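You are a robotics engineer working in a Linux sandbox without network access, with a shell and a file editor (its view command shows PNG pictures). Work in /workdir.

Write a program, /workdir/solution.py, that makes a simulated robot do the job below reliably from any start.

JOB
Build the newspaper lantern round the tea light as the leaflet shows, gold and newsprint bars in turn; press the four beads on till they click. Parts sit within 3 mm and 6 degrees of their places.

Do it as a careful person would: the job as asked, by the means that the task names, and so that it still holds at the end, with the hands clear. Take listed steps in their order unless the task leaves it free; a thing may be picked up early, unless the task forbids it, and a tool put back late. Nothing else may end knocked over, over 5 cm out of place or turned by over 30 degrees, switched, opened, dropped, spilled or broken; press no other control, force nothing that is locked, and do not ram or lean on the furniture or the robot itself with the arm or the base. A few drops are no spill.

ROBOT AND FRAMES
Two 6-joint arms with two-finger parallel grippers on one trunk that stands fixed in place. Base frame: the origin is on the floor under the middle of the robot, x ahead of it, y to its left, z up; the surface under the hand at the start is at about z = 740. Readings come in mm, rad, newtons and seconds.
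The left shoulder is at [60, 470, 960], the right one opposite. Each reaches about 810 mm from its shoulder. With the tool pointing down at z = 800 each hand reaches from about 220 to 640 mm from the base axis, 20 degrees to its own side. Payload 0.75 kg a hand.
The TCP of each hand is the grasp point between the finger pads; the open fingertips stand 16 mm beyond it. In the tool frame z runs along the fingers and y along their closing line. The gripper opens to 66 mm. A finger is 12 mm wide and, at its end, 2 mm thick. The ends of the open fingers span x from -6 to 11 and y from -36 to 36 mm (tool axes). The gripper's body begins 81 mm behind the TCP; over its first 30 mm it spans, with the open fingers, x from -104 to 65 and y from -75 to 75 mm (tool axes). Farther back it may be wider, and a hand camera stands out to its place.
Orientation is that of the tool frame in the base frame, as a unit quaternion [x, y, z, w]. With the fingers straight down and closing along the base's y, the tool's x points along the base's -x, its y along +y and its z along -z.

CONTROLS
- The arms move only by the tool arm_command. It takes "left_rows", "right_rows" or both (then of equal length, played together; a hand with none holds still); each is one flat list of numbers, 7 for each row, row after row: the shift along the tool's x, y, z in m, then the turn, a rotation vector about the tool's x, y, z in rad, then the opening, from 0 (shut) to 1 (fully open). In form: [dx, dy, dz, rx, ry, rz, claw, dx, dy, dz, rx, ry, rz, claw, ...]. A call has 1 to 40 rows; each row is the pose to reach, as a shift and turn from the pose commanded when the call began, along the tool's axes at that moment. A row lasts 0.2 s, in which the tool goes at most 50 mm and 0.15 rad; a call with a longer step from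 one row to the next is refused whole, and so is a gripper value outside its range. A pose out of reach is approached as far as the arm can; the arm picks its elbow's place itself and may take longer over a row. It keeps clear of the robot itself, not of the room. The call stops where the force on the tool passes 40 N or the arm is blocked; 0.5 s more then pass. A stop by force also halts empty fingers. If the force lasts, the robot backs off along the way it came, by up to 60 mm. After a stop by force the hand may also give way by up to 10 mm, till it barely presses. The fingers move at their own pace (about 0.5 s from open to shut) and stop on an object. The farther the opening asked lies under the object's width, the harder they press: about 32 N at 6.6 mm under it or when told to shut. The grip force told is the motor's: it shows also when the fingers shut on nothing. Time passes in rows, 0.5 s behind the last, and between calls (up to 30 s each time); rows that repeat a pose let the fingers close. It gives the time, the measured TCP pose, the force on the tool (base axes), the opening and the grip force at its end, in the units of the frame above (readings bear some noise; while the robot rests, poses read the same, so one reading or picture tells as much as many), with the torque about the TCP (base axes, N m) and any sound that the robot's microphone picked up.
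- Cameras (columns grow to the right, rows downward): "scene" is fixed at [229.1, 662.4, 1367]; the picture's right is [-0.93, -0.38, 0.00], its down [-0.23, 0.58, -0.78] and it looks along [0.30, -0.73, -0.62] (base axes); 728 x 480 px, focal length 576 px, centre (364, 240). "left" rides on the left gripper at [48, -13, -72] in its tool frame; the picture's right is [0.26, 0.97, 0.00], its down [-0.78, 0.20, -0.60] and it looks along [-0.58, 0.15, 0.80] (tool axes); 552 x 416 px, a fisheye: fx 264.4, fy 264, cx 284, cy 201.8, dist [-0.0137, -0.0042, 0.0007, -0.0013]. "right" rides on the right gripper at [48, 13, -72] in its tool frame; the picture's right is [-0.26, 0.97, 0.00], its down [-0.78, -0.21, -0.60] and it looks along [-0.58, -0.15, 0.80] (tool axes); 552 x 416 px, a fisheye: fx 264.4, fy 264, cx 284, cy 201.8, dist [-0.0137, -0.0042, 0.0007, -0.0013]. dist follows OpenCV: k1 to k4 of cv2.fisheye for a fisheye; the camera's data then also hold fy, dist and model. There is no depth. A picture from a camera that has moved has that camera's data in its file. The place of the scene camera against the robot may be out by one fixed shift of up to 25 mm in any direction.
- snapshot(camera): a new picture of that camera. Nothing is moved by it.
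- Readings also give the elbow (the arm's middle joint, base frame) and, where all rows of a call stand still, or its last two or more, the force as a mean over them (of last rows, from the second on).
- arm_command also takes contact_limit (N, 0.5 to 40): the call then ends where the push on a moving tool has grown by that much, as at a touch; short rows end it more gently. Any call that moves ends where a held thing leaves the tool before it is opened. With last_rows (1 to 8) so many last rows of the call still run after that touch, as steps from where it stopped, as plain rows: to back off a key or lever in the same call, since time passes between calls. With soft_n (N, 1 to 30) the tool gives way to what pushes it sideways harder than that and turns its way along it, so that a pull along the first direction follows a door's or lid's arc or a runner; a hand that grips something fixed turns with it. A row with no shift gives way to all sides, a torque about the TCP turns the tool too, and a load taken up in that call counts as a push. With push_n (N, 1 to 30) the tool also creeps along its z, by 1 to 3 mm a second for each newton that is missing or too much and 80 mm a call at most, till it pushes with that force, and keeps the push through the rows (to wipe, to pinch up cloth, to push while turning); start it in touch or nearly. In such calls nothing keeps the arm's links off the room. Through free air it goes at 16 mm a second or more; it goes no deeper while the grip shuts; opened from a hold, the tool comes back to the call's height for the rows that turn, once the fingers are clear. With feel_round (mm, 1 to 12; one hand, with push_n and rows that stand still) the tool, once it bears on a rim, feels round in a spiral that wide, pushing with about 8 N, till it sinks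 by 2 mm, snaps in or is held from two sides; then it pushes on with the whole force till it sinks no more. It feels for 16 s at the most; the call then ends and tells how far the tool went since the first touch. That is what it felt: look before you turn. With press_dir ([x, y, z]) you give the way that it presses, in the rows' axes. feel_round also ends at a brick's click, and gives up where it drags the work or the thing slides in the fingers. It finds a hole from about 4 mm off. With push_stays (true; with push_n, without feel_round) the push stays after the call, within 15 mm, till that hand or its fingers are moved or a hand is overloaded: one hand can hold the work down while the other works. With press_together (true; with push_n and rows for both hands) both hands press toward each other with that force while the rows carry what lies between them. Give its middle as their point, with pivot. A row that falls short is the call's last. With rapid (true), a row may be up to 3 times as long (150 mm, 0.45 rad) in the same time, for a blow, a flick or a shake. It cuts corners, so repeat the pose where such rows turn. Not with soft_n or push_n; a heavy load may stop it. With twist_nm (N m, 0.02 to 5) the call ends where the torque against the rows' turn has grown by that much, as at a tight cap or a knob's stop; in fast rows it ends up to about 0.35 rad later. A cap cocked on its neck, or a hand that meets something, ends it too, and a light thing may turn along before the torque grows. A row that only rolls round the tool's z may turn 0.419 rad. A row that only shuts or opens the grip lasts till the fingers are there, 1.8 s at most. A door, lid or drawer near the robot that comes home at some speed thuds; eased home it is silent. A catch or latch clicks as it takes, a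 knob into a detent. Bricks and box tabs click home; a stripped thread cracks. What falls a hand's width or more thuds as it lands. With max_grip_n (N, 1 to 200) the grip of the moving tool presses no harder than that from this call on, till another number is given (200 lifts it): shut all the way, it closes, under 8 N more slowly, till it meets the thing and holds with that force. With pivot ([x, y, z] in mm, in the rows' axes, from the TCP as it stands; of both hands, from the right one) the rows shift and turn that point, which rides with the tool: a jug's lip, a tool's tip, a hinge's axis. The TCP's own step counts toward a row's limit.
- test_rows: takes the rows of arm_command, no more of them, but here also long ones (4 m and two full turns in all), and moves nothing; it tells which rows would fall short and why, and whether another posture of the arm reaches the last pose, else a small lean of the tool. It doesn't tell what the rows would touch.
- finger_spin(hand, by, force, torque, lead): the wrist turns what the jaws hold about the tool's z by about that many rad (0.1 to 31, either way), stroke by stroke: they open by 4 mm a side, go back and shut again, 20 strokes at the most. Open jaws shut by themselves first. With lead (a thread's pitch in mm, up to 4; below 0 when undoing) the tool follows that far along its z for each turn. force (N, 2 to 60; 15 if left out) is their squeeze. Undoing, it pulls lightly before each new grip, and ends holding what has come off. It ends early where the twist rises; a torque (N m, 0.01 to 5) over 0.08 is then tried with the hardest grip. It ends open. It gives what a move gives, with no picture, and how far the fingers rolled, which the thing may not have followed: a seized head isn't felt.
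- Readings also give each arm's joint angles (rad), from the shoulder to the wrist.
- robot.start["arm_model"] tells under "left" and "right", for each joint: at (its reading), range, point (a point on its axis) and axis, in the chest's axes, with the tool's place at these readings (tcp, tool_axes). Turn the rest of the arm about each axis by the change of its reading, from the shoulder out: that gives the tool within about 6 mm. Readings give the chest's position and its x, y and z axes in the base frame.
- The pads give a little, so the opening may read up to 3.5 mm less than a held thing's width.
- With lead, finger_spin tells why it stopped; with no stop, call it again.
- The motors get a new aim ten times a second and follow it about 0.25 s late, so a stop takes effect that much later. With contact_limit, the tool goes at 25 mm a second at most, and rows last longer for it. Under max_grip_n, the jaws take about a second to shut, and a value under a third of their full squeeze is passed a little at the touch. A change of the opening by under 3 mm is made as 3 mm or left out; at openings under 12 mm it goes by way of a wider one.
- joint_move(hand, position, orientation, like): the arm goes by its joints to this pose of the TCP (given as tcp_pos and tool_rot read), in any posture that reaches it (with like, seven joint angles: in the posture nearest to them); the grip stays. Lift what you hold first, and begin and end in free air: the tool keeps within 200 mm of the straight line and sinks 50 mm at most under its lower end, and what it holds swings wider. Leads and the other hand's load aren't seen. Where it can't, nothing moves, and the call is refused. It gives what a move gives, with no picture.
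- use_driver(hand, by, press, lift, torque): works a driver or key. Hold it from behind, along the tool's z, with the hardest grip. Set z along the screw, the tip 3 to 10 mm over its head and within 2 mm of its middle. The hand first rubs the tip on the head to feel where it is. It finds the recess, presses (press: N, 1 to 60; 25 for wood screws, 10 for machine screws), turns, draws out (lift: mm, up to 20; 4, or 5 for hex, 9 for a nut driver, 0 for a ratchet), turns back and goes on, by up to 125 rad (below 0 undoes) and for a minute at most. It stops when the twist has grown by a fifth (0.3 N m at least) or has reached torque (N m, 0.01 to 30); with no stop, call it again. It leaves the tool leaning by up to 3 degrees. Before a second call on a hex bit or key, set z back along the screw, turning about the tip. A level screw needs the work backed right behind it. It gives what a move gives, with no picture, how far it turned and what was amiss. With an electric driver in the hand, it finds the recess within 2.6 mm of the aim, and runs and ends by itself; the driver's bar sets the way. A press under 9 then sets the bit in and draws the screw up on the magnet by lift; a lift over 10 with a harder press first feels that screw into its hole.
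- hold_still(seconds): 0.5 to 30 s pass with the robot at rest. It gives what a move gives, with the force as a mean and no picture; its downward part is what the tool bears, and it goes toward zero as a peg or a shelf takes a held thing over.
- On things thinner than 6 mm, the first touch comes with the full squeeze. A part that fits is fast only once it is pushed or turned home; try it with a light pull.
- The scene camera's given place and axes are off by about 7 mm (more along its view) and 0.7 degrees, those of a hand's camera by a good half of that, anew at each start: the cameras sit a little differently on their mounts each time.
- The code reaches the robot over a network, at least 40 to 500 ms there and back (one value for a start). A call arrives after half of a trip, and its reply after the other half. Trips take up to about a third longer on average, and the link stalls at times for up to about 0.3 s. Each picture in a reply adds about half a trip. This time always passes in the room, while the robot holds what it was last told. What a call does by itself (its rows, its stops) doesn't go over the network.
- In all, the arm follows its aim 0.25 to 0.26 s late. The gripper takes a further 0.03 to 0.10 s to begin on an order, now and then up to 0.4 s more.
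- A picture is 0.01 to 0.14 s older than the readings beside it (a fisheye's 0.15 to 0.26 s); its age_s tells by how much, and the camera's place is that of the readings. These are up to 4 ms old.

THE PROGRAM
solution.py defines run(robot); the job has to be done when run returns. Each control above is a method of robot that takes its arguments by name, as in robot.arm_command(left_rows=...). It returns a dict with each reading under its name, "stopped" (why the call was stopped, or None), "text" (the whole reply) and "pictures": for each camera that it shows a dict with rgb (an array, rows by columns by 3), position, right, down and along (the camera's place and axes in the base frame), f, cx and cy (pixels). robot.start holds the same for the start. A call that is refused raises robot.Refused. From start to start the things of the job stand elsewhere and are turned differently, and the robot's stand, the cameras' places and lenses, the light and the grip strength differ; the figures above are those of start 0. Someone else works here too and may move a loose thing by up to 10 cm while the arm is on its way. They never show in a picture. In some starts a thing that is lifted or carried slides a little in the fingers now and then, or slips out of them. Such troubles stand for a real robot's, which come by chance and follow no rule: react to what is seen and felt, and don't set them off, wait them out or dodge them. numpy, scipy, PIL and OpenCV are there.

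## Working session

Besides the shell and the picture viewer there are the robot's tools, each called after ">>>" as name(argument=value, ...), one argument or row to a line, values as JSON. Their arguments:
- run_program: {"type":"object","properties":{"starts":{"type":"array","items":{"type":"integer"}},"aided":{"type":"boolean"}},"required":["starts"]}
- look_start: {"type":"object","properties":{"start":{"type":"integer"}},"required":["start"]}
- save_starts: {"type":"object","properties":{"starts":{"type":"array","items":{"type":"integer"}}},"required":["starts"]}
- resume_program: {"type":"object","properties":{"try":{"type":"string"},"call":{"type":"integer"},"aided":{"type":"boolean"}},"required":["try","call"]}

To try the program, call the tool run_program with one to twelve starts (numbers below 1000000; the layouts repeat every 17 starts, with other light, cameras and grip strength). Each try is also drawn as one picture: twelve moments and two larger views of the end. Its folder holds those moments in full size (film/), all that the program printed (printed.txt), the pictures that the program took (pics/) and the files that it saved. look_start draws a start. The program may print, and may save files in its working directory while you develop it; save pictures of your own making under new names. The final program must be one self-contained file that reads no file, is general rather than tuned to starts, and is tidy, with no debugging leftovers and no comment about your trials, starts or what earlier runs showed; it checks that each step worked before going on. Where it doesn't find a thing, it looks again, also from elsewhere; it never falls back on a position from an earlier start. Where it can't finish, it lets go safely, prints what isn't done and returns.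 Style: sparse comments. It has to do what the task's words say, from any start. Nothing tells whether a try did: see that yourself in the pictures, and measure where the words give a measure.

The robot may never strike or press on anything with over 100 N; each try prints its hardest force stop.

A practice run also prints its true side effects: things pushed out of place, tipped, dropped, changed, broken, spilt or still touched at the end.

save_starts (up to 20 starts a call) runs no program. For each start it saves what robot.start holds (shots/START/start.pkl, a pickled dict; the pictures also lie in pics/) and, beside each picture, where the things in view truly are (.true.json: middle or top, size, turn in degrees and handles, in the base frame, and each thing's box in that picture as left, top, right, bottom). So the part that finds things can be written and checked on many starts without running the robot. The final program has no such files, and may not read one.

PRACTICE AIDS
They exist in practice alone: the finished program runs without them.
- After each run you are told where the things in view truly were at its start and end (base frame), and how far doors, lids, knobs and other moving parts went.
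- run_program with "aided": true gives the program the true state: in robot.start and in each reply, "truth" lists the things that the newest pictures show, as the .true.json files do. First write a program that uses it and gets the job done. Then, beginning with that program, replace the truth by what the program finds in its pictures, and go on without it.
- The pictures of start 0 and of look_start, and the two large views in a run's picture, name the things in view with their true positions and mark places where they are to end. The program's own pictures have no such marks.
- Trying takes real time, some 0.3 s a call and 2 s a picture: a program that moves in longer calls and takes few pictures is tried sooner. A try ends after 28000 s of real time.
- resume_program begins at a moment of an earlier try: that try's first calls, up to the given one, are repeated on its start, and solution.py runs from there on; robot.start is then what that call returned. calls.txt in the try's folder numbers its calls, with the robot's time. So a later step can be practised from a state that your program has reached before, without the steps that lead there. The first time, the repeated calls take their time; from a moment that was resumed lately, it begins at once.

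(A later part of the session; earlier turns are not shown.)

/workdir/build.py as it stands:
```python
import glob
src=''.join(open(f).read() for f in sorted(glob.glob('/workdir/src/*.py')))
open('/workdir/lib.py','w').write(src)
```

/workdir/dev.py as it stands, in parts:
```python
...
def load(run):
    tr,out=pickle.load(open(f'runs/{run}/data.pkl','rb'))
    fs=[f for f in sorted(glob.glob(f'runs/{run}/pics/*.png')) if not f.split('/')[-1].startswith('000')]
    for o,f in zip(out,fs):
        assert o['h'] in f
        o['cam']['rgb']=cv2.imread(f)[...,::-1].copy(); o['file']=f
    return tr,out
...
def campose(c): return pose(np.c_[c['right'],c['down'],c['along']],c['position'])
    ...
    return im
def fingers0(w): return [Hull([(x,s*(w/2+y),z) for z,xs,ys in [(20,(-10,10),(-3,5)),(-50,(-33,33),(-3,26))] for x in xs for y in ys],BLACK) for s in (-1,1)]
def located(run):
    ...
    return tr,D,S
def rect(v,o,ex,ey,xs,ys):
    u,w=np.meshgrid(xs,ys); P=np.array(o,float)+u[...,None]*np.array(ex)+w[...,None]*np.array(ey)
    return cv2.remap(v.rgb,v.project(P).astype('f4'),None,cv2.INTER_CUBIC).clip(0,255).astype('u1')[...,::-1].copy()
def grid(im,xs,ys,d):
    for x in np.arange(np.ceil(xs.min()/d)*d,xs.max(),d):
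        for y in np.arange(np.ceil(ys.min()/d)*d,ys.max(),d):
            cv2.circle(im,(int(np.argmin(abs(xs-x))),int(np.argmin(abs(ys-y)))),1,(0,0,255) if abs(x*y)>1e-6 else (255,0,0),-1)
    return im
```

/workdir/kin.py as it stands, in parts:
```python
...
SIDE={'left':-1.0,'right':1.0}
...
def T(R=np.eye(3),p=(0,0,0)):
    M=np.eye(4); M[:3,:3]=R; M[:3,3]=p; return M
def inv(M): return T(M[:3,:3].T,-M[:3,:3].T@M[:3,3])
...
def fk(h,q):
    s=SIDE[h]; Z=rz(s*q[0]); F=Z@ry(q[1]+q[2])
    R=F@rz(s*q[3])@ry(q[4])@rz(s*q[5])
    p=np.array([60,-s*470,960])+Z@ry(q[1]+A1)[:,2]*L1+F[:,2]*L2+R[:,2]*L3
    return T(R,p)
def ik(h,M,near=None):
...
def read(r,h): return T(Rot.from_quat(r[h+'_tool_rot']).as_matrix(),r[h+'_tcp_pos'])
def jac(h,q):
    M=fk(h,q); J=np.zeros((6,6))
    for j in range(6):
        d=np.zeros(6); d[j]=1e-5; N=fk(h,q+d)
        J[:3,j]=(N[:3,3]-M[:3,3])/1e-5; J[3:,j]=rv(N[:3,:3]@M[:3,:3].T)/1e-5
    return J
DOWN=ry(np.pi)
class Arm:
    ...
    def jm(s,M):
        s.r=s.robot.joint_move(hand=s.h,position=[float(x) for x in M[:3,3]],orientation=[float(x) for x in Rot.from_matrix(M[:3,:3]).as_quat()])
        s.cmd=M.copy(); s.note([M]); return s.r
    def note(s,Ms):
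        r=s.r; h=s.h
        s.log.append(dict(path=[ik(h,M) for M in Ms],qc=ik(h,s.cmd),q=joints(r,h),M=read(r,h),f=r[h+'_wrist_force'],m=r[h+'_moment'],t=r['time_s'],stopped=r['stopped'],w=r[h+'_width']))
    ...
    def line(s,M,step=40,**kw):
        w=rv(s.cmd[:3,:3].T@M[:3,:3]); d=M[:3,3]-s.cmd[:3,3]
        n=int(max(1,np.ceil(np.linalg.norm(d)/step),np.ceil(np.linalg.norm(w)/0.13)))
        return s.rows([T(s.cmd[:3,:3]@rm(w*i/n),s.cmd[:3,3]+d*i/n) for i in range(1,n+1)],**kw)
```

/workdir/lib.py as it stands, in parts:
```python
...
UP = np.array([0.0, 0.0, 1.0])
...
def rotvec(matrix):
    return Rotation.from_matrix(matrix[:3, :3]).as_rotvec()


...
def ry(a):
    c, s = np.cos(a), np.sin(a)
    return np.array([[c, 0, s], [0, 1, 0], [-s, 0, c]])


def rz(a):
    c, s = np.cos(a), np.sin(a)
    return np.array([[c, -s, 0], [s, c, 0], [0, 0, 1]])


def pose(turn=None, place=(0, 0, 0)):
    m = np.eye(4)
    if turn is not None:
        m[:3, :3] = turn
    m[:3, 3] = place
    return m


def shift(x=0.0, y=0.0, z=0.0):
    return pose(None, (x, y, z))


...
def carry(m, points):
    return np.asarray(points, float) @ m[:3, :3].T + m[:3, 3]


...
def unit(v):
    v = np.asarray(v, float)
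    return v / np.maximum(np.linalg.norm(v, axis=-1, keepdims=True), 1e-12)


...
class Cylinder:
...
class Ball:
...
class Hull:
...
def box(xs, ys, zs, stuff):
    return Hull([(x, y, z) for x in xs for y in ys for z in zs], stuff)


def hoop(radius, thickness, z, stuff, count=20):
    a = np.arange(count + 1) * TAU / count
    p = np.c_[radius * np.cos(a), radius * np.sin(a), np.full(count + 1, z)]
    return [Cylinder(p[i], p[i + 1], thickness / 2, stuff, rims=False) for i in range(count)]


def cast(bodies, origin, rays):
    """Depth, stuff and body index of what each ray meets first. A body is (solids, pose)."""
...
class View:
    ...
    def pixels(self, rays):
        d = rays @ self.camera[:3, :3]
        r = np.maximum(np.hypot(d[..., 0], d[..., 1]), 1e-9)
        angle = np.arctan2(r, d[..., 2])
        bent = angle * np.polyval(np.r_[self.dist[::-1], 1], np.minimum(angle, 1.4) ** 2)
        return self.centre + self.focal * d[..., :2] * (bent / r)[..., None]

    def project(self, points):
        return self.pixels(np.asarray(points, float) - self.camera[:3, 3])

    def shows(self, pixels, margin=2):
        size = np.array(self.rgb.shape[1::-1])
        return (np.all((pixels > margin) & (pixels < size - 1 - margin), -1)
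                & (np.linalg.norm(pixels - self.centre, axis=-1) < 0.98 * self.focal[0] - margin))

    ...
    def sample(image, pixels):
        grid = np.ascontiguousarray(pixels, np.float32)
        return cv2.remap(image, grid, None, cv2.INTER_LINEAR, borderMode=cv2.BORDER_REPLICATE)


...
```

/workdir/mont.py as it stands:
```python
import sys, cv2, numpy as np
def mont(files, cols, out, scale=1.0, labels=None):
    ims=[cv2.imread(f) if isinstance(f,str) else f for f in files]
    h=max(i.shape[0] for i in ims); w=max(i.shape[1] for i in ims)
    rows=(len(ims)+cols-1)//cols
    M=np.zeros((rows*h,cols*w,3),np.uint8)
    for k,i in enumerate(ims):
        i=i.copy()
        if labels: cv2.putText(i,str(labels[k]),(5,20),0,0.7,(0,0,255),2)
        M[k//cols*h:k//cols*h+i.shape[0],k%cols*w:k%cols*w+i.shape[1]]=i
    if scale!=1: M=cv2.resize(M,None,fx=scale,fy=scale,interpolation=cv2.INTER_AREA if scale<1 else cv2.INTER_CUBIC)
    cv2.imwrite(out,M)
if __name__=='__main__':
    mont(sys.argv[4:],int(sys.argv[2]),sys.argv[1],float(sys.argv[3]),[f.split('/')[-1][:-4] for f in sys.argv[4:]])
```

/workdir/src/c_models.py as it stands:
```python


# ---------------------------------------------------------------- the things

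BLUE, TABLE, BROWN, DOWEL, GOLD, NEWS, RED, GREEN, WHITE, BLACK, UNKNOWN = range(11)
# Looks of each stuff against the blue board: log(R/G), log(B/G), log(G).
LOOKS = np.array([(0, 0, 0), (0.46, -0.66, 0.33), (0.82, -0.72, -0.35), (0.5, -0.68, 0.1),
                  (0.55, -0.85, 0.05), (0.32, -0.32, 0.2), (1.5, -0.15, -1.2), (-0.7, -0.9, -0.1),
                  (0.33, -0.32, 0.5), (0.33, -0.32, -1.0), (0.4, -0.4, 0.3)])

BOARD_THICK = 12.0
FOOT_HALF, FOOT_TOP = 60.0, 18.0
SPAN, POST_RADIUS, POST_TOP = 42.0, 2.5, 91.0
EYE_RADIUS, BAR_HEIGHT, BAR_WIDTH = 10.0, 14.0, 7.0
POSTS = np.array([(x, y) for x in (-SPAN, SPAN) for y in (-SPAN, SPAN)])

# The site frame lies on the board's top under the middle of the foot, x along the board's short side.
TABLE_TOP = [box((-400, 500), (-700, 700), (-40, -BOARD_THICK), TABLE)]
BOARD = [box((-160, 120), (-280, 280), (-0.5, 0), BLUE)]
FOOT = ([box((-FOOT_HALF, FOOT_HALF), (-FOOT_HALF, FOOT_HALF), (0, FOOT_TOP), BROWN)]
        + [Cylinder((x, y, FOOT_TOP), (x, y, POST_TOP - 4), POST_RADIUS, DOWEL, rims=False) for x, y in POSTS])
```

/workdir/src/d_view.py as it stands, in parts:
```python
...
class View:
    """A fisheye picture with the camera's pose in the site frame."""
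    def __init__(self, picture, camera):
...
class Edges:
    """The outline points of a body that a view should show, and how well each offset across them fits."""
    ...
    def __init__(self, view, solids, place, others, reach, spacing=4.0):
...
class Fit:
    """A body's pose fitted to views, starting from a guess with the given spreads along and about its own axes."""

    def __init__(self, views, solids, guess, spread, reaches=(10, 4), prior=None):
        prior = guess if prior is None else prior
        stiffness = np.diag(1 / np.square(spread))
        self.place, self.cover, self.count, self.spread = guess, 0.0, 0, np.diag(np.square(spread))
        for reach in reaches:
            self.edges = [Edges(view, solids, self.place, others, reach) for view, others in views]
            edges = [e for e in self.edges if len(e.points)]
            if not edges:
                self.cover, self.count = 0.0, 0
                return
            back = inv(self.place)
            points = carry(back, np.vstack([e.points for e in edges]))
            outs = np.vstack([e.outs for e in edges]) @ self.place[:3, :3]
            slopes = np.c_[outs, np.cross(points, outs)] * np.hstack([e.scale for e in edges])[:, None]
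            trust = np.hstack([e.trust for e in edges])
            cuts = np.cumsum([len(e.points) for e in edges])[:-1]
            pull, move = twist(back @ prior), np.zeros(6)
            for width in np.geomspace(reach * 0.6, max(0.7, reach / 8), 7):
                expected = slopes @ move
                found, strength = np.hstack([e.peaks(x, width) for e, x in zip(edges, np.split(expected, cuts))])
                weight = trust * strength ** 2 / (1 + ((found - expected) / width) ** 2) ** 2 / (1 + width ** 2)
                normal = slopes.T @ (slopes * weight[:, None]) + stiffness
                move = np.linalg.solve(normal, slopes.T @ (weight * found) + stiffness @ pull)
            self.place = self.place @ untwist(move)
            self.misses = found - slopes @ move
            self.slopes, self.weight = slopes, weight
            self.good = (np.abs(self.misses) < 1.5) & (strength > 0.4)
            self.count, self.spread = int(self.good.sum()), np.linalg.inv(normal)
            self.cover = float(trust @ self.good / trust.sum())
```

View /workdir/v/a.png

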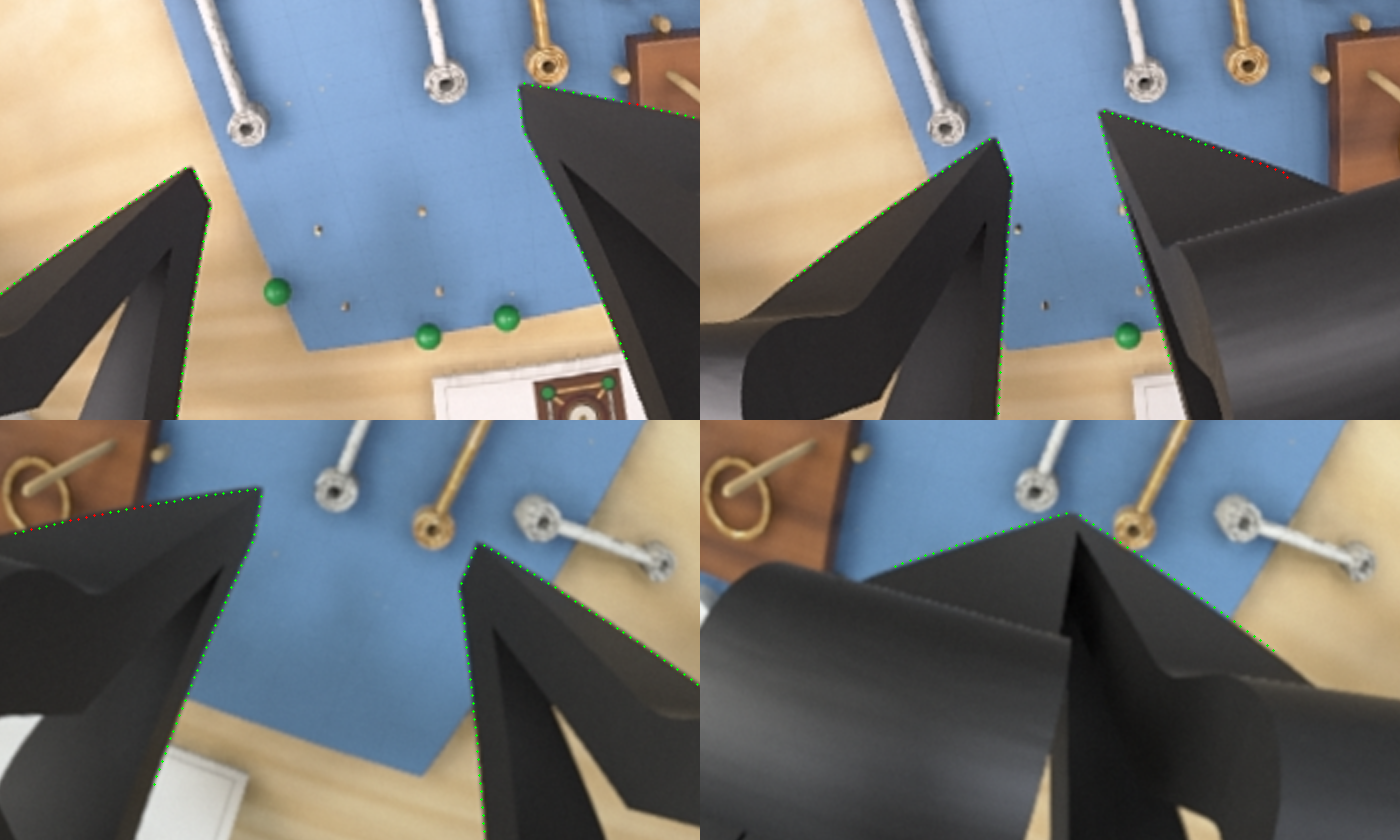

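```bash
cd /workdir; cat >> src/c_models.py <<'E'


def finger(side, sections):
    return Hull([(x, side * y, z) for z, xs, ys in sections for x in xs for y in ys], BLACK)


FINGER_END = [(16, (-0.4, 9.4), (0, 0.8)), (-30, (-16.4, 19.1), (4.3, 20.1))]
FINGER_ROOT = [(-30.5, (-17, 18), (4.4, 20)), (-46, (-22, 30), (5, 24)), (-56, (-24, 32), (5, 24)), (-80, (-20, 22), (5, 24))]
FINGERS = {side: [finger(side, FINGER_END), finger(side, FINGER_ROOT)] for side in (-1, 1)}


def finger_bodies(tool, width):
    return [(FINGERS[side], tool @ shift(y=side * width / 2)) for side in (-1, 1)]
E
python3 - <<'E'
s=open('/workdir/src/d_view.py').read()
s=s.replace('''    def __init__(self, views, solids, guess, spread, reaches=(10, 4), prior=None):''','''    def __init__(self, sights, guess, spread, reaches=(10, 4), prior=None):''')
s=s.replace("self.edges = [Edges(view, solids, self.place, others, reach) for view, others in views]","self.edges = [Edges(view, solids, self.place, others, reach) for view, solids, others in sights]")
open('/workdir/src/d_view.py','w').write(s)
s=open('/workdir/dev.py').read()
s=s[:s.index('def fingers0')]+'''def calib(D,h):
    sights=[]
    for o in D:
        if o['tag']=='open' and o['h']==h:
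            v=View(o['cam'],inv(o['M'])@campose(o['cam']))
            ends=[finger(s,[(z,xs,np.add(ys,o['w']/2)) for z,xs,ys in FINGER_END]) for s in (-1,1)]
            sights.append((v,ends,[]))
    f=Fit(sights,pose(),[3]*3+[.005]*3,reaches=(25,10,4,4))
    return inv(f.place)@sights[0][0].camera, sights[0][0].camera, f
def located(run):
    tr,D=load(run); F=np.array([t['centre'] for t in tr if t['name']=='lantern foot'][0]); S=shift(F[0],F[1],752)
    mount={h:calib(D,h) for h in ('left','right')}
    for o in D:
        m,nom,_=mount[o['h']]
        o['read']=campose(o['cam'])@inv(nom); tool=inv(S)@o['read']
        v=View(o['cam'],tool@m)
        f=Fit([(v,BOARD+FOOT,finger_bodies(tool,o['w'])+[(TABLE_TOP,pose())])],pose(),[20,20,20,.1,.1,.1],reaches=(40,20,8,4,4))
        v.camera=inv(f.place)@v.camera; o['v']=v; o['fit']=f; o['tool']=inv(f.place)@tool; o['S']=S
    return tr,D,S
'''+s[s.index('def rect'):]
open('/workdir/dev.py','w').write(s)
E
python3 build.py
cat > t5.py <<'E'
from dev import *
import kin
np.set_printoptions(precision=1)
ALL={}
for run in ['007_start0','007_start14','007_start11']:
    tr,D,S=located(run)
    for h in ('left','right'):
        rows=[]
        for o in D:
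            if o['h']!=h or o['fit'].count<100 or o['fit'].cover<.7: continue
            q=kin.ik(h,o['read']); t=S@o['tool']
            J=kin.jac(h,q); e=np.r_[t[:3,3]-o['read'][:3,3],rotvec(t[:3,:3]@o['read'][:3,:3].T)]
            rows.append((o['tag'],q,e,J,o['read'],o['fit'].spread,S))
            if run=='007_start0' and h=='right': print(f"{o['tag']:7}",q,'e',e[:3],np.degrees(e[3:]),'dq',np.linalg.solve(J,e)*1000)
        ALL[run,h]=rows
pickle.dump(ALL,open('err.pkl','wb'))
E
python3 t5.py
```

```text
open    [ 0.7  0.4  1.5 -0.   1.3  0.7] e [ 2.8 -5.6  2.1] [-1.1  3.1  1.2] dq [-21.6  28.6 -52.8  19.5  77.5 -47.6]
open    [0.7 0.4 1.5 0.  1.3 0.7] e [ 2.8 -5.7  2.1] [-1.   3.1  1.2] dq [-21.9  28.2 -52.1  19.9  77.2 -48. ]
open    [ 0.7  0.4  1.5 -0.   1.3  0.7] e [ 2.7 -5.9  2. ] [-1.   3.   1.2] dq [-21.8  27.3 -50.2  19.6  75.3 -47.8]
open    [ 0.7  0.4  1.5 -0.   1.3  0.7] e [ 2.7 -6.   1.9] [-1.   3.1  1.1] dq [-22.4  27.8 -50.8  20.4  76.1 -48.3]
pose    [ 0.6  0.6  1.3 -0.   0.8  0.3] e [ 4.3 -6.3 -2.8] [-1.6  2.6  0.8] dq [-19.2  29.2 -57.7  28.3  80.  -50.1]
pose    [ 0.7  0.4  1.6 -0.1  0.8 -3. ] e [ 4.  -6.4 -0.4] [-1.6  2.9  0.9] dq [-23.7  25.  -50.7  31.4  80.  -60.4]
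pose    [ 0.5  0.2  2.   0.6  0.8 -1.6] e [ 2.1 -0.4  2.6] [0.8 2.2 2.3] dq [-24.9  23.3 -41.1  19.7  78.5 -43.7]
pose    [ 0.8  0.6  1.4 -0.   1.1  0.3] e [ 3.9 -7.1  1.3] [-1.6  2.8  0.9] dq [-23.1  23.8 -49.8  23.6  77.7 -51.5]
pose    [ 0.6  0.7  1.1  0.1  1.2 -0.8] e [ 2.5 -5.2  0.2] [-0.8  2.9  1.5] dq [-18.5  35.6 -70.2  22.6  87.8 -42.6]
back1   [ 0.6  0.7  1.1  0.1  1.2 -0.8] e [ 2.4 -4.9  0.2] [-0.8  2.9  1.5] dq [-18.   35.7 -70.1  22.   88.1 -41.9]
back-1  [ 0.6  0.7  1.1  0.1  1.2 -0.8] e [ 2.3 -5.   0.1] [-0.8  2.8  1.5] dq [-17.9  34.7 -68.5  22.1  86.7 -42. ]
up      [ 0.6  0.7  1.1  0.1  1.2 -0.8] e [ 2.2 -4.9 -0.1] [-0.8  2.9  1.5] dq [-18.   37.  -70.9  22.5  87.5 -42.5]
pose    [ 0.7  0.7  1.1 -0.2  1.1 -2.4] e [ 3.9 -8.  -1.2] [-1.6  3.   0.8] dq [-23.1  30.8 -62.7  33.6  82.7 -59.3]
pose    [ 0.7  0.7  1.1 -0.   1.4  0.7] e [ 2.9 -6.8  1.8] [-1.1  3.1  1.3] dq [-20.5  35.9 -69.6  18.9  86.7 -46.6]
pose    [ 0.6  0.5  1.6 -0.4  0.7 -2.2] e [ 5.1 -9.5 -2.1] [-1.9  2.8 -0.1] dq [-24.6  22.8 -46.6  45.9  68.6 -73.8]
pose    [ 0.8  0.6  1.3 -0.1  1.1 -2.8] e [ 3.4 -9.8 -0. ] [-1.1  2.9  0.7] dq [-28.3  15.7 -34.4  34.7  63.9 -56.6]
pose    [ 0.6  0.3  1.8  0.1  0.9 -0. ] e [ 3.  -4.7  0.3] [-1.   2.9  1.2] dq [-23.3  25.9 -48.9  27.   78.7 -51.7]
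back1   [ 0.6  0.3  1.8  0.1  0.9 -0. ] e [ 2.7 -4.4  0.2] [-0.9  2.9  1.2] dq [-22.2  25.2 -47.1  25.9  76.2 -50.4]
back-1  [ 0.6  0.3  1.8  0.1  0.9 -0. ] e [ 2.9 -4.3  0.4] [-1.   2.9  1.2] dq [-22.1  26.3 -49.9  26.4  79.3 -50.4]
up      [ 0.6  0.3  1.7  0.1  0.9 -0. ] e [ 2.4 -4.6  0. ] [-0.9  2.9  1.2] dq [-22.1  25.2 -44.8  25.2  73.  -49.4]
pose    [0.6 0.6 1.2 0.2 1.2 2.5] e [ 2.7 -5.   0.9] [-0.7  3.1  1.9] dq [-20.   37.2 -71.5  21.4  93.9 -44.9]
pose    [0.6 0.3 1.8 0.4 0.6 2.2] e [ 3.4 -3.1 -1.5] [-0.7  2.5  2. ] dq [-26.5  25.4 -45.5  30.4  82.8 -55.1]
pose    [ 0.9  0.5  1.4 -0.3  0.7  0.5] e [ 8.4 -9.1 -2.9] [-2.6  1.8 -0.1] dq [-24.4  20.7 -43.9  41.6  68.9 -67.7]
pose    [ 1.   0.5  1.4 -0.2  0.7 -2.9] e [ 7.7 -9.1 -3.3] [-2.5  2.1  0.5] dq [-27.3  18.1 -40.   50.5  71.  -75.9]
```

```bash
cd /workdir; cat > t6.py <<'E'
from dev import *
import kin
np.set_printoptions(precision=1)
ALL=pickle.load(open('err.pkl','rb'))
def sk(v): return np.array([[0,-v[2],v[1]],[v[2],0,-v[0]],[-v[1],v[0],0]])
def blocks(h,q,J,M):
    R=M[:3,:3]; Z=np.zeros((3,3)); B={}
    B['joint']=J*0.03
    B['jpos']=np.vstack([J[:3],np.zeros((3,6))])*0.02
    B['mountT']=np.vstack([R,Z])*0.7; B['mountR']=np.vstack([Z,R])*0.005
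    B['toolT']=np.vstack([R,Z])*5; B['toolR']=np.vstack([Z,R])*0.04
    B['baseT']=np.vstack([np.eye(3),Z])*5; B['baseR']=np.vstack([Z,np.eye(3)])*0.04
    g=J[2]/400 ; B['grav']=J[:,1:5]*g[1:5]*0.02
    p=(M[:3,3]-[450,0,900])/100
    B['linT']=np.hstack([np.vstack([np.eye(3),Z])*x for x in p])*1.5
    B['linR']=np.hstack([np.vstack([Z,np.eye(3)])*x for x in p])*0.005
    a=R[:,2]-[0,0,-1]; B['axT']=np.hstack([np.vstack([np.eye(3),Z])*x for x in a])*5
    B['axR']=np.hstack([np.vstack([Z,np.eye(3)])*x for x in a])*0.02
    return B
W=np.array([1/.5]*3+[1/.003]*3)
for model in ['joint','joint mountT mountR','joint mountT mountR grav','joint mountT mountR baseT','joint jpos mountT mountR','joint jpos mountT mountR baseT','joint jpos mountT mountR baseT grav','baseT baseR mountT mountR','joint toolT toolR baseT baseR','joint jpos mountT mountR baseT linT linR axT axR']:
    out=[]
    for (run,h),rows in ALL.items():
        rows=[r for r in rows if r[0]=='pose']
        A=np.array([np.hstack([blocks(h,r[1],r[3],r[4])[k] for k in model.split()])*W[:,None] for r in rows]); y=np.array([r[2]*W for r in rows]); res=[]
        for i in range(len(rows)):
            a=np.delete(A,i,0).reshape(-1,A.shape[2]); x=np.linalg.solve(a.T@a+np.eye(a.shape[1]),a.T@np.delete(y,i,0).ravel()); res.append((y[i]-A[i]@x)/W)
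        res=np.array(res); out.append('%.1f/%.2f'%(np.sqrt((res[:,:3]**2).sum(1).mean()),57.3*np.sqrt((res[:,3:]**2).sum(1).mean())))
        if model=='joint jpos mountT mountR baseT': print('    ',x[:6]*30,x[6:12]*20,x[12:15]*.7,x[15:18]*5,x[18:]*5)
    print(f'{model:50}',*out)
E
python3 t6.py
```

```text
joint                                              2.2/0.38 2.2/0.57 2.9/0.97 3.1/0.69 1.4/0.23 2.2/0.37
joint mountT mountR                                2.0/0.39 2.3/0.54 3.0/0.70 2.6/0.74 1.0/0.22 1.6/0.33
joint mountT mountR grav                           1.9/0.40 2.2/0.48 3.1/0.71 2.6/0.74 1.1/0.23 1.5/0.33
joint mountT mountR baseT                          1.5/0.34 0.9/0.22 2.4/0.49 2.4/0.75 1.0/0.22 1.5/0.32
joint jpos mountT mountR                           1.7/0.35 1.9/0.21 3.1/0.49 2.7/0.79 1.0/0.21 1.6/0.31
     [ 12.1  -0.2   2.1 -45.   17.6  -9.6] [ 7.4  1.2  2.2 -7.3 -1.5  0. ] [-1.3  0.1  1.2] [-1.  -1.2  0.3] [ 5.8 -0.   3.6]
     [ -0.7   2.4  -6.8  22.   57.7 -27.6] [-4.   2.4 -1.7 -6.5 -1.8  0. ] [-0.3  0.3 -0. ] [ 1.9 -1.4 -0.8] [10.2 -1.3  1.8]
     [-25.7  -8.7  -2.   78.4 -39.9  60.7] [ 5.2 -6.1 -3.1 -3.7 -3.2  0. ] [0.2 0.3 0.1] [-1.  -9.  -1.7] [-8.8  5.9 -7.2]
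     [ -7.1  -1.6   0.7  37.7 -22.9  -4.7] [-7.   2.8  3.8  6.6 -1.1  0. ] [ 0.4  1.6 -1.3] [-0.3  1.  -0.1] [-2.8 -3.8  3.7]
     [ 2.  -5.2 -2.1  7.9  1.   6.8] [-0.3 -1.4 -0.  -6.2  0.2  0. ] [-0.9 -0.1  1.1] [-0.8  1.5 -0.2] [-0.9  0.8 -0. ]
     [ 11.7   0.    0.5 -40.    5.6  14. ] [ 1.4 -2.  -1.8 -0.9 -0.5  0. ] [-1.2 -0.8 -0. ] [-1.3 -1.4  0.4] [ 0.7  2.5 -0.7]
joint jpos mountT mountR baseT                     1.6/0.35 0.8/0.21 2.5/0.49 2.5/0.79 1.0/0.21 1.6/0.31
joint jpos mountT mountR baseT grav                1.5/0.38 0.8/0.21 2.6/0.50 2.6/0.80 1.0/0.21 1.6/0.31
baseT baseR mountT mountR                          3.7/0.81 3.7/1.15 5.7/1.32 4.0/0.93 1.0/0.19 2.4/0.58
joint toolT toolR baseT baseR                      1.5/0.35 0.8/0.20 2.5/0.50 2.4/0.78 0.9/0.17 1.6/0.31
joint jpos mountT mountR baseT linT linR axT axR   1.7/0.38 0.9/0.23 3.2/0.59 3.0/1.02 1.0/0.17 1.8/0.37
```

```bash
cd /workdir
cat > solution.py <<'E'
import sys,pickle; sys.path.insert(0,'/workdir')
from kin import *
def run(robot):
    rng=np.random.default_rng(1); logs=[]
    for h,M in [('right',T(rz(1.57)@ry(-0.6)@DOWN,[500,-90,900])),('left',T(rz(-0.3)@ry(-0.1)@DOWN,[350,250,830]))]:
        a=Arm(robot,h); a.jm(T(M[:3,:3],M[:3,3]+[0,0,40])); a.line(M,step=4)
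        for i in range(6): a.r=robot.hold_still(seconds=0.5); a.note([a.cmd])
        q0=ik(h,M); q=q0.copy()
        for i in range(60):
            q=q+rng.normal(size=6)*[.004,.009,.008,.008,.008,.012]*(0 if i%6==5 else 1)-0.1*(q-q0)*(i%6!=5); a.rows([fk(h,q)])
        a.jm(T(DOWN,[300,-SIDE[h]*400,1000])); logs.append(a.log[:-1])
    pickle.dump(logs,open('log.pkl','wb'))
E
```

```text
(no output)
```

>>> run_program(
  starts=[4,9],
  aided=true,
)

```text
start 4: the program ran to its end; ended at 172 s after 138 calls; force stops 0; side effects: none; picture: runs/008_start4/film.png
truly, at the start (base frame, mm): battery tea light middle [499.0, -173.0, 770.0], turned -10.0 degrees; gold bar middle [611.0, -37.0, 759.0], turned 81.0 degrees; gold bar middle [413.0, -215.0, 759.0], turned 0.0 degrees; newsprint bar middle [385.0, 95.0, 759.0], turned 159.0 degrees; newsprint bar middle [394.0, -4.0, 759.0], turned -92.0 degrees; gold bar middle [413.0, 195.0, 759.0], turned 0.0 degrees; gold bar middle [390.0, -166.0, 759.0], turned 178.0 degrees; newsprint bar middle [395.0, 273.0, 757.0], turned 13.0 degrees; newsprint bar middle [518.0, -287.0, 758.0], turned -72.0 degrees; bangle crown middle [558.0, 165.0, 756.0], turned -82.0 degrees; top bead middle [623.0, -284.0, 760.0], turned -38.0 degrees; top bead middle [571.0, -148.0, 760.0], turned 36.0 degrees; top bead middle [351.0, -48.0, 760.0], turned 136.0 degrees; top bead middle [626.0, -125.0, 760.0], turned 145.0 degrees; lantern foot middle [508.0, -10.0, 797.0], turned -90.0 degrees; blue work board middle [488.0, -10.0, 751.0], turned -90.0 degrees
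truly, at the end (base frame, mm): battery tea light middle [499.0, -173.0, 770.0], turned -10.0 degrees; gold bar middle [611.0, -37.0, 759.0], turned 81.0 degrees; gold bar middle [413.0, -215.0, 759.0], turned 0.0 degrees; newsprint bar middle [385.0, 95.0, 759.0], turned 159.0 degrees; newsprint bar middle [394.0, -4.0, 759.0], turned -92.0 degrees; gold bar middle [413.0, 195.0, 759.0], turned 0.0 degrees; gold bar middle [390.0, -166.0, 759.0], turned 178.0 degrees; newsprint bar middle [395.0, 273.0, 757.0], turned 13.0 degrees; newsprint bar middle [518.0, -287.0, 758.0], turned -72.0 degrees; bangle crown middle [558.0, 165.0, 756.0], turned -82.0 degrees; top bead middle [623.0, -284.0, 760.0], turned -38.0 degrees; top bead middle [571.0, -148.0, 760.0], turned 36.0 degrees; top bead middle [351.0, -48.0, 760.0], turned 136.0 degrees; top bead middle [626.0, -125.0, 760.0], turned 145.0 degrees

start 9: the program ran to its end; ended at 130 s after 138 calls; force stops 0; side effects: none; picture: runs/008_start9/film.png
truly, at the start (base frame, mm): battery tea light middle [518.0, -170.0, 770.0], turned -90.0 degrees; gold bar middle [333.0, -50.0, 759.0], turned 128.0 degrees; gold bar middle [448.0, -266.0, 759.0], turned 179.0 degrees; newsprint bar middle [506.0, 227.0, 756.0], turned 144.0 degrees; newsprint bar middle [394.0, -175.0, 759.0], turned 1.0 degrees; gold bar middle [363.0, 145.0, 759.0], turned 0.0 degrees; gold bar middle [554.0, -72.0, 759.0], turned -83.0 degrees; newsprint bar middle [382.0, 198.0, 759.0], turned 21.0 degrees; newsprint bar middle [353.0, -361.0, 750.0], turned 3.0 degrees; bangle crown middle [484.0, 69.0, 756.0], turned -176.0 degrees; top bead middle [475.0, -160.0, 760.0], turned -12.0 degrees; top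 bead middle [562.0, -296.0, 760.0], turned -96.0 degrees; top bead middle [526.0, -266.0, 760.0], turned -57.0 degrees; top bead middle [575.0, -257.0, 760.0], turned 147.0 degrees; lantern foot middle [458.0, -60.0, 797.0], turned -90.0 degrees; blue work board middle [438.0, -60.0, 751.0], turned -90.0 degrees
truly, at the end (base frame, mm): battery tea light middle [518.0, -170.0, 770.0], turned -90.0 degrees; gold bar middle [333.0, -50.0, 759.0], turned 128.0 degrees; gold bar middle [448.0, -266.0, 759.0], turned 179.0 degrees; newsprint bar middle [506.0, 227.0, 756.0], turned 144.0 degrees; newsprint bar middle [394.0, -175.0, 759.0], turned 1.0 degrees; gold bar middle [363.0, 145.0, 759.0], turned 0.0 degrees; gold bar middle [554.0, -72.0, 759.0], turned -83.0 degrees; newsprint bar middle [382.0, 198.0, 759.0], turned 21.0 degrees; newsprint bar middle [353.0, -361.0, 750.0], turned 3.0 degrees; bangle crown middle [484.0, 69.0, 756.0], turned -176.0 degrees; top bead middle [475.0, -160.0, 760.0], turned -12.0 degrees; top bead middle [562.0, -296.0, 760.0], turned -96.0 degrees; top bead middle [526.0, -266.0, 760.0], turned -57.0 degrees; top bead middle [575.0, -257.0, 760.0], turned 147.0 degrees; lantern foot middle [458.0, -60.0, 797.0], turned -90.0 degrees; blue work board middle [438.0, -60.0, 751.0], turned -90.0 degrees
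```

```bash
cd /workdir; cat > t7.py <<'E'
from dev import *
import kin
np.set_printoptions(precision=1)
im=np.full((4*250,6*250,3),255,'u1'); r=0
for run in ['008_start4','008_start9']:
  for h,L in zip(['right','left'],pickle.load(open(f'runs/{run}/log.pkl','rb'))):
    def qq(l):
        J=kin.jac(h,l['q']); d=np.r_[l['M'][:3,3]-kin.fk(h,l['q'])[:3,3]+[.3,.2,-.6],rotvec(l['M'][:3,:3]@kin.fk(h,l['q'])[:3,:3].T)]
        W=np.r_[[1/.05]*3,[1/.0006]*3]; A=J*W[:,None]
        return l['q']+np.linalg.solve(A.T@A+np.eye(6)/.0003**2,A.T@(d*W))
    Q=np.array([qq(l) for l in L]); C=np.array([l['qc'] for l in L])
    print(run,h,[round(l['t'],1) for l in L[1:4]],[(l['M'][:3,3]-L[1]['M'][:3,3]).round(1).tolist() for l in L[2:8]]); print((C[1]-Q[1])*1000,(C[7]-Q[7])*1000)
    for j in range(6):
        x0,y0=j*250+125,r*250+125
        cv2.line(im,(x0-120,y0),(x0+120,y0),(180,180,180)); cv2.line(im,(x0,y0-120),(x0,y0+120),(180,180,180))
        for g in (-30,-20,-10,10,20,30): cv2.line(im,(x0+int(g*3.3),y0-4),(x0+int(g*3.3),y0+4),(0,0,0)); cv2.line(im,(x0-4,y0+int(g*3.3)),(x0+4,y0+int(g*3.3)),(0,0,0))
        for k in range(8,len(L)):
            cv2.circle(im,(int(x0+3300*(C[k,j]-Q[k-1,j])),int(y0-3300*(Q[k,j]-Q[k-1,j]))),2,(0,0,255) if np.allclose(C[k],C[k-1]) else (200,0,0),-1)
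    r+=1
cv2.imwrite('v/a.png',im)
E
python3 t7.py
```

```text
008_start4 right [5.3, 6.7, 8.2] [[-0.2, -0.1, -0.6], [-0.3, -0.2, -1.2], [-0.4, -0.4, -1.7], [-0.5, -0.6, -2.3], [-0.6, -0.7, -2.7], [-0.9, -0.7, -3.1]]
[-3.1 -9.8  7.  13.  -6.6 -9.4] [ -2.8 -12.4   2.   12.2  -4.7  -9.6]
008_start4 left [91.5, 92.9, 94.4] [[-0.1, 0.2, -0.9], [-0.1, 0.3, -1.1], [-0.2, 0.4, -1.3], [-0.4, 0.7, -1.5], [-0.4, 0.9, -1.7], [-0.5, 1.0, -1.8]]
[ 2.  -2.6  2.1 -2.8 -8.   5.8] [ 2.8 -6.6 -0.2 -1.1 -5.4  5.7]
008_start9 right [5.0, 6.2, 7.3] [[-0.2, 0.0, -0.4], [-0.3, -0.2, -0.9], [-0.3, -0.3, -1.3], [-0.3, -0.4, -1.6], [-0.5, -0.4, -2.2], [-0.6, -0.5, -2.5]]
[-1.7 -4.5 -5.8  4.2 -2.   0.6] [ -1.3  -6.6 -10.1   2.5   0.6   0.9]
008_start9 left [70.0, 71.2, 72.3] [[-0.3, 0.3, -0.4], [-0.5, 0.7, -0.4], [-0.7, 0.9, -0.7], [-0.9, 1.1, -0.9], [-0.8, 1.0, -1.1], [-1.0, 1.2, -1.3]]
[ 2.  -2.7  3.7 -8.1 -5.1 10.6] [ 2.4 -3.6 -1.  -6.3 -2.9  8.8]
```

View /workdir/v/a.png

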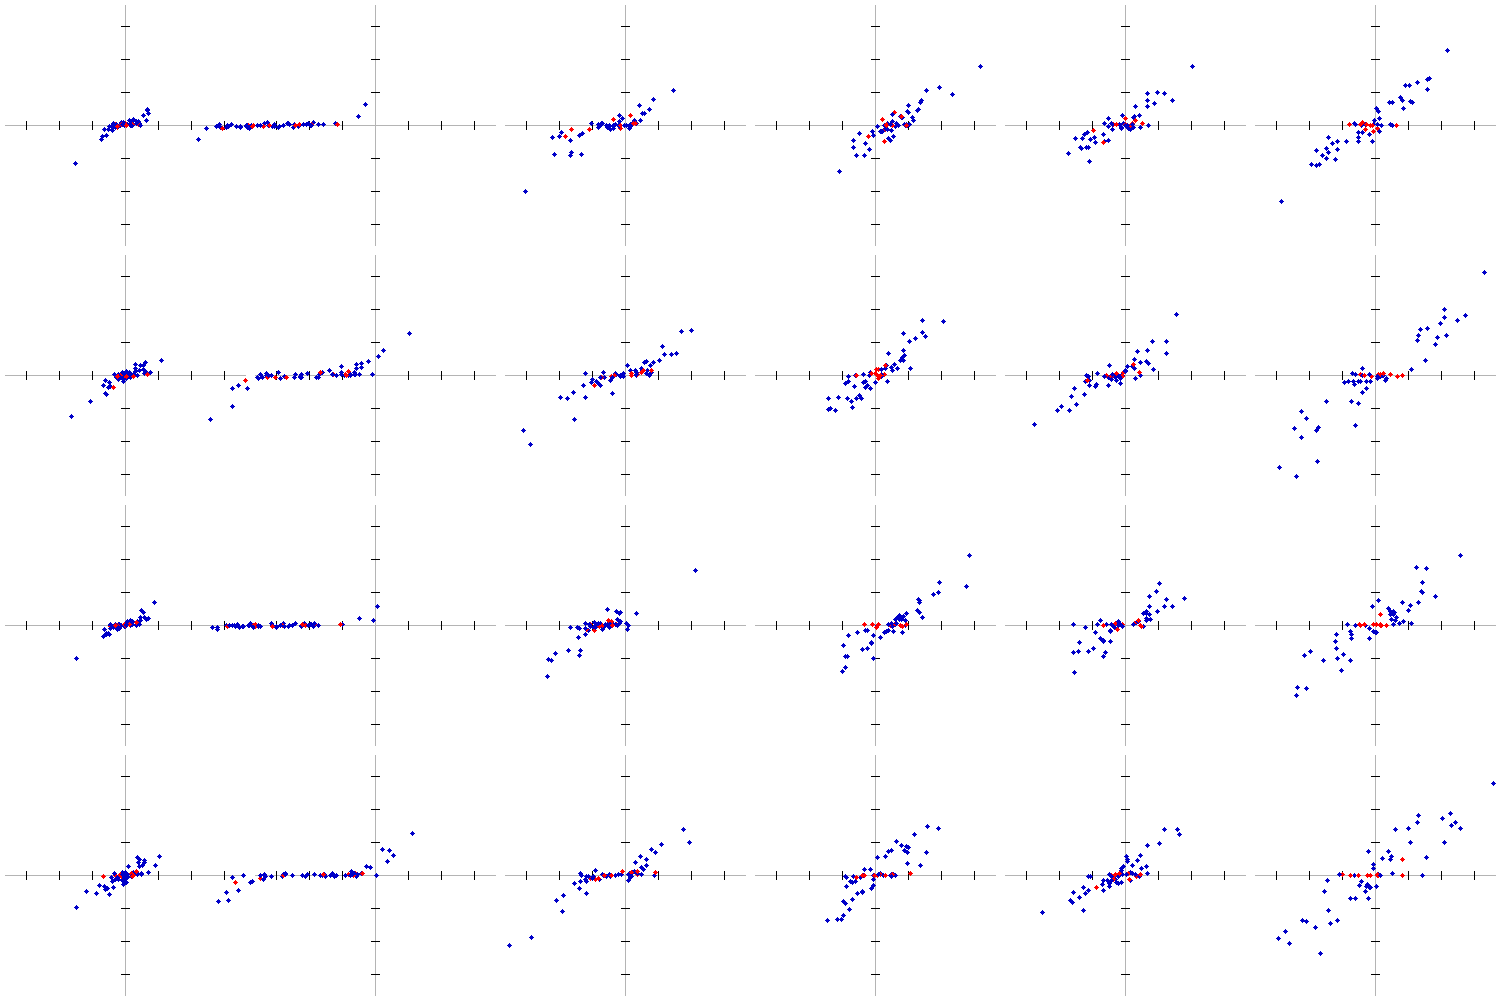

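```bash
cd /workdir
python3 - <<'E'
s=open('/workdir/src/c_models.py').read()
a=s.index("FOOT = ("); b=s.index("def finger(")
s=s[:a]+'''FOOT = ([box((-FOOT_HALF, FOOT_HALF), (-FOOT_HALF, FOOT_HALF), (0, FOOT_TOP), BROWN)]
        + [Cylinder((x, y, FOOT_TOP), (x, y, POST_TOP - POST_RADIUS), POST_RADIUS, DOWEL, rims=False) for x, y in POSTS]
        + [Ball((x, y, POST_TOP - POST_RADIUS), POST_RADIUS, DOWEL) for x, y in POSTS]
        + hoop(23, 4.5, FOOT_TOP + 2, GOLD))
PEGS = [Cylinder((*p, 0), (*p, 10), 3.3, DOWEL) for a in (-64, 64) for b in (-35, 35) for p in ((a, b), (b, a))]


def bar(stuff):
    return ([Cylinder((x, 0, -BAR_HEIGHT / 2), (x, 0, BAR_HEIGHT / 2), EYE_RADIUS, stuff) for x in (-SPAN, SPAN)]
            + [Cylinder((-33, 0, z), (33, 0, z), BAR_WIDTH / 2, stuff, rims=False) for z in (-3.5, 3.5)])


SHAPES = {
    'gold': bar(GOLD),
    'newsprint': bar(NEWS),
    'crown': ([Cylinder((x, y, -4), (x, y, 4), EYE_RADIUS, GOLD) for x, y in POSTS]
              + [Cylinder((*p * 0.58, 0), (*p * 0.85, 0), 3, GOLD, rims=False) for p in POSTS]
              + hoop(32.5, 4, -2, RED) + hoop(32.5, 4, 2, RED)),
    'light': [Cylinder((0, 0, 0), (0, 0, 18), 19, WHITE), Cylinder((0, 0, 18), (0, 0, 34), 3, GOLD, rims=False)],
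    'bead': [Ball((0, 0, 0), 9, GREEN)],
}


'''+s[b:]
open('/workdir/src/c_models.py','w').write(s)
E
python3 build.py
cat >> dev.py <<'E'
KIND={'gold bar':'gold','newsprint bar':'newsprint','bangle crown':'crown','battery tea light':'light','top bead':'bead'}
def true_parts(tr,S):
    out=[]
    for t in tr:
        if t['name'] in KIND:
            k=KIND[t['name']]; p=np.array(t['centre'])-S[:3,3]+[0,0,{'light':-18,'bead':-1}.get(k,0)]
            out.append((k,pose(rz(np.radians(t['yaw'])),p),t['tilt']))
    return out
E
cat > t8.py <<'E'
from dev import *
acc={}; col={}; ims=[]
for run in ['007_start0','007_start14','007_start11']:
    tr,D,S=located(run); parts=[p for p in true_parts(tr,S)]
    good=[o for o in D if o['fit'].count>100 and o['fit'].cover>.75 and o['tag']=='pose']
    for i,(k,M,tilt) in enumerate(parts):
        if tilt: continue
        oth=[(TABLE_TOP,pose()),(BOARD+FOOT+PEGS,pose())]+[(SHAPES[p[0]],p[1]) for j,p in enumerate(parts) if j!=i]
        for o in good:
            v=o['v']; d=np.linalg.norm(v.camera[:3,3]-M[:3,3])
            if d>260 or not v.shows(v.project(M[:3,3]),10): continue
            f=Fit([(v,SHAPES[k],oth+finger_bodies(o['tool'],o['w']))],M,[3,3,.5,.005,.005,.03],reaches=(8,4))
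            if f.count<15: continue
            e=f.edges[0]; P=carry(inv(f.place),e.points); O=e.outs@f.place[:3,:3]
            if k in('gold','newsprint'): g=np.where(abs(P[:,0])>33,np.where(abs(O[:,2])>.5,np.where(O[:,2]>0,'eyetop','eyebot'),'eyeside'),np.where(abs(O[:,2])>.4,'rodtb','rodside'))
            elif k=='crown': g=np.where(e.inner==RED,np.where((P*O)[:,:2].sum(1)>0,'ringout','ringin'),np.where(np.abs(np.abs(P[:,:2])-42).max(1)<10.1,'eye','spoke'))
            elif k=='light': g=np.where(e.inner==GOLD,'flame',np.where(abs(O[:,2])>.4,np.where(O[:,2]>0,'top','bot'),'side'))
            else: g=np.full(len(P),'b')
            for n in set(g):
                m=(g==n)&(abs(f.misses)<3)&(f.weight>1e-3); acc.setdefault((k,str(n)),[]).extend(f.misses[m]/e.scale[m])
            acc.setdefault((k,'cover'),[]).append(f.cover); acc.setdefault((k,'dxy'),[]).append(np.linalg.norm((f.place-M)[:2,3]))
            if k=='light' and len(ims)<5 and d<220: xs=np.arange(-28,28,.2); ys=np.arange(50,-10,-.2); ims.append(grid(rect(v,M[:3,3],unit(np.cross(M[:3,3]-v.camera[:3,3],UP)),UP,xs,ys),xs,ys,5))
    for o in good:
        v=o['v']; rays=unit(np.c_[np.random.uniform(-1,1,(20000,2)),np.ones(20000)])@v.camera[:3,:3].T; px=v.pixels(rays); ok=v.shows(px,5); rays=rays[ok]; px=px[ok]
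        B=[(TABLE_TOP,pose()),(BOARD+FOOT+PEGS,pose())]+[(SHAPES[p[0]],p[1]) for p in parts]+finger_bodies(o['tool'],o['w'])
        d,st,_=cast(B,v.camera[:3,3],rays); L=v.sample(v.looks,px[None])[0]; X=v.camera[:3,3]+np.minimum(d,1e4)[:,None]*rays
        ok=((X[:,0]>-190)&(X[:,0]<150)&(abs(X[:,1])<350)); b=np.median(L[st==BLUE],0)
        for s in range(10):
            m=(st==s)&ok
            if m.sum()>8: col.setdefault((s,run[9:]+o['h'][0]),[]).append(np.median(L[m],0)-(b if s else 0))
for k in sorted(acc): print(k,len(acc[k]),np.median(acc[k]).round(2),np.std(acc[k]).round(2),end=' | ')
print()
for s in range(10): print(s,*[np.median(v,0) for k,v in col.items() if k[0]==s])
mont(ims,5,'v/a.png')
E
python3 t8.py
```

```text
('bead', 'b') 421 -0.3 0.15 | ('bead', 'cover') 26 1.0 0.0 | ('bead', 'dxy') 26 0.81 0.34 | ('crown', 'cover') 9 0.95 0.04 | ('crown', 'dxy') 9 1.27 0.51 | ('crown', 'eye') 282 -0.31 0.7 | ('crown', 'ringin') 287 0.0 0.49 | ('crown', 'ringout') 285 -0.45 0.44 | ('crown', 'spoke') 113 -0.45 0.46 | ('gold', 'cover') 74 0.64 0.12 | ('gold', 'dxy') 74 0.94 0.72 | ('gold', 'eyebot') 2 -0.55 1.12 | ('gold', 'eyeside') 1427 -0.27 0.78 | ('gold', 'eyetop') 187 0.02 0.71 | ('gold', 'rodside') 1784 -0.81 0.83 | ('gold', 'rodtb') 365 -0.45 0.8 | ('light', 'cover') 21 0.94 0.06 | ('light', 'dxy') 21 0.55 0.57 | ('light', 'flame') 100 0.26 0.66 | ('light', 'side') 308 -0.19 0.44 | ('light', 'top') 176 -0.06 0.28 | ('newsprint', 'cover') 53 0.73 0.13 | ('newsprint', 'dxy') 53 0.73 0.51 | ('newsprint', 'eyebot') 2 -0.98 0.04 | ('newsprint', 'eyeside') 945 -0.22 0.7 | ('newsprint', 'eyetop') 156 -0.06 0.64 | ('newsprint', 'rodside') 1534 -0.77 0.65 | ('newsprint', 'rodtb') 448 -0.91 0.91 | 
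0 [-0.29  0.22  4.87] [-0.21  0.22  5.04] [-0.28  0.21  5.  ] [-0.12  0.13  5.06] [-0.24  0.22  4.76] [-0.24  0.22  5.16]
1 [ 0.37 -0.45  0.33] [ 0.36 -0.43  0.27] [ 0.36 -0.43  0.27] [ 0.31 -0.44  0.28] [ 0.38 -0.45  0.24] [ 0.35 -0.44  0.23]
2 [ 0.6  -0.49 -0.31] [ 0.59 -0.5  -0.42] [ 0.59 -0.5  -0.34] [ 0.61 -0.53 -0.39] [ 0.57 -0.48 -0.37] [ 0.59 -0.5  -0.4 ]
3 [ 0.4  -0.47 -0.13] [ 0.4  -0.48 -0.11] [ 0.39 -0.47 -0.07] [ 0.39 -0.49  0.06] [ 0.4  -0.51 -0.02] [ 0.39 -0.49  0.04]
4 [ 0.4  -0.48 -0.09] [ 0.4  -0.52 -0.09] [ 0.38 -0.46 -0.04] [ 0.4  -0.51 -0.03] [ 0.42 -0.53 -0.05] [ 0.42 -0.55 -0.1 ]
5 [ 0.25 -0.23 -0.03] [ 0.25 -0.23  0.1 ] [ 0.26 -0.23  0.08] [ 0.25 -0.24  0.14] [ 0.26 -0.24  0.03] [ 0.25 -0.24  0.04]
6 [ 0.54 -0.02 -0.66] [ 0.47 -0.04 -0.46] [ 0.74 -0.05 -0.62] [ 0.82 -0.05 -0.75]
7 [-0.28 -0.53 -0.23] [-0.59 -0.73 -0.18] [-0.53 -0.62 -0.19] [-0.54 -0.65 -0.17] [-0.48 -0.74 -0.48] [-0.65 -0.7  -0.17]
8 [ 0.25 -0.22  0.52] [ 0.23 -0.22  0.36] [ 0.26 -0.23  0.23] [ 0.21 -0.25  0.38] [ 0.23 -0.21  0.32] [ 0.23 -0.21  0.39]
9 [ 0.28 -0.25 -1.05] [ 0.28 -0.24 -1.22] [ 0.29 -0.24 -1.  ] [ 0.3  -0.26 -1.14] [ 0.28 -0.24 -1.15] [ 0.27 -0.23 -1.15]
```

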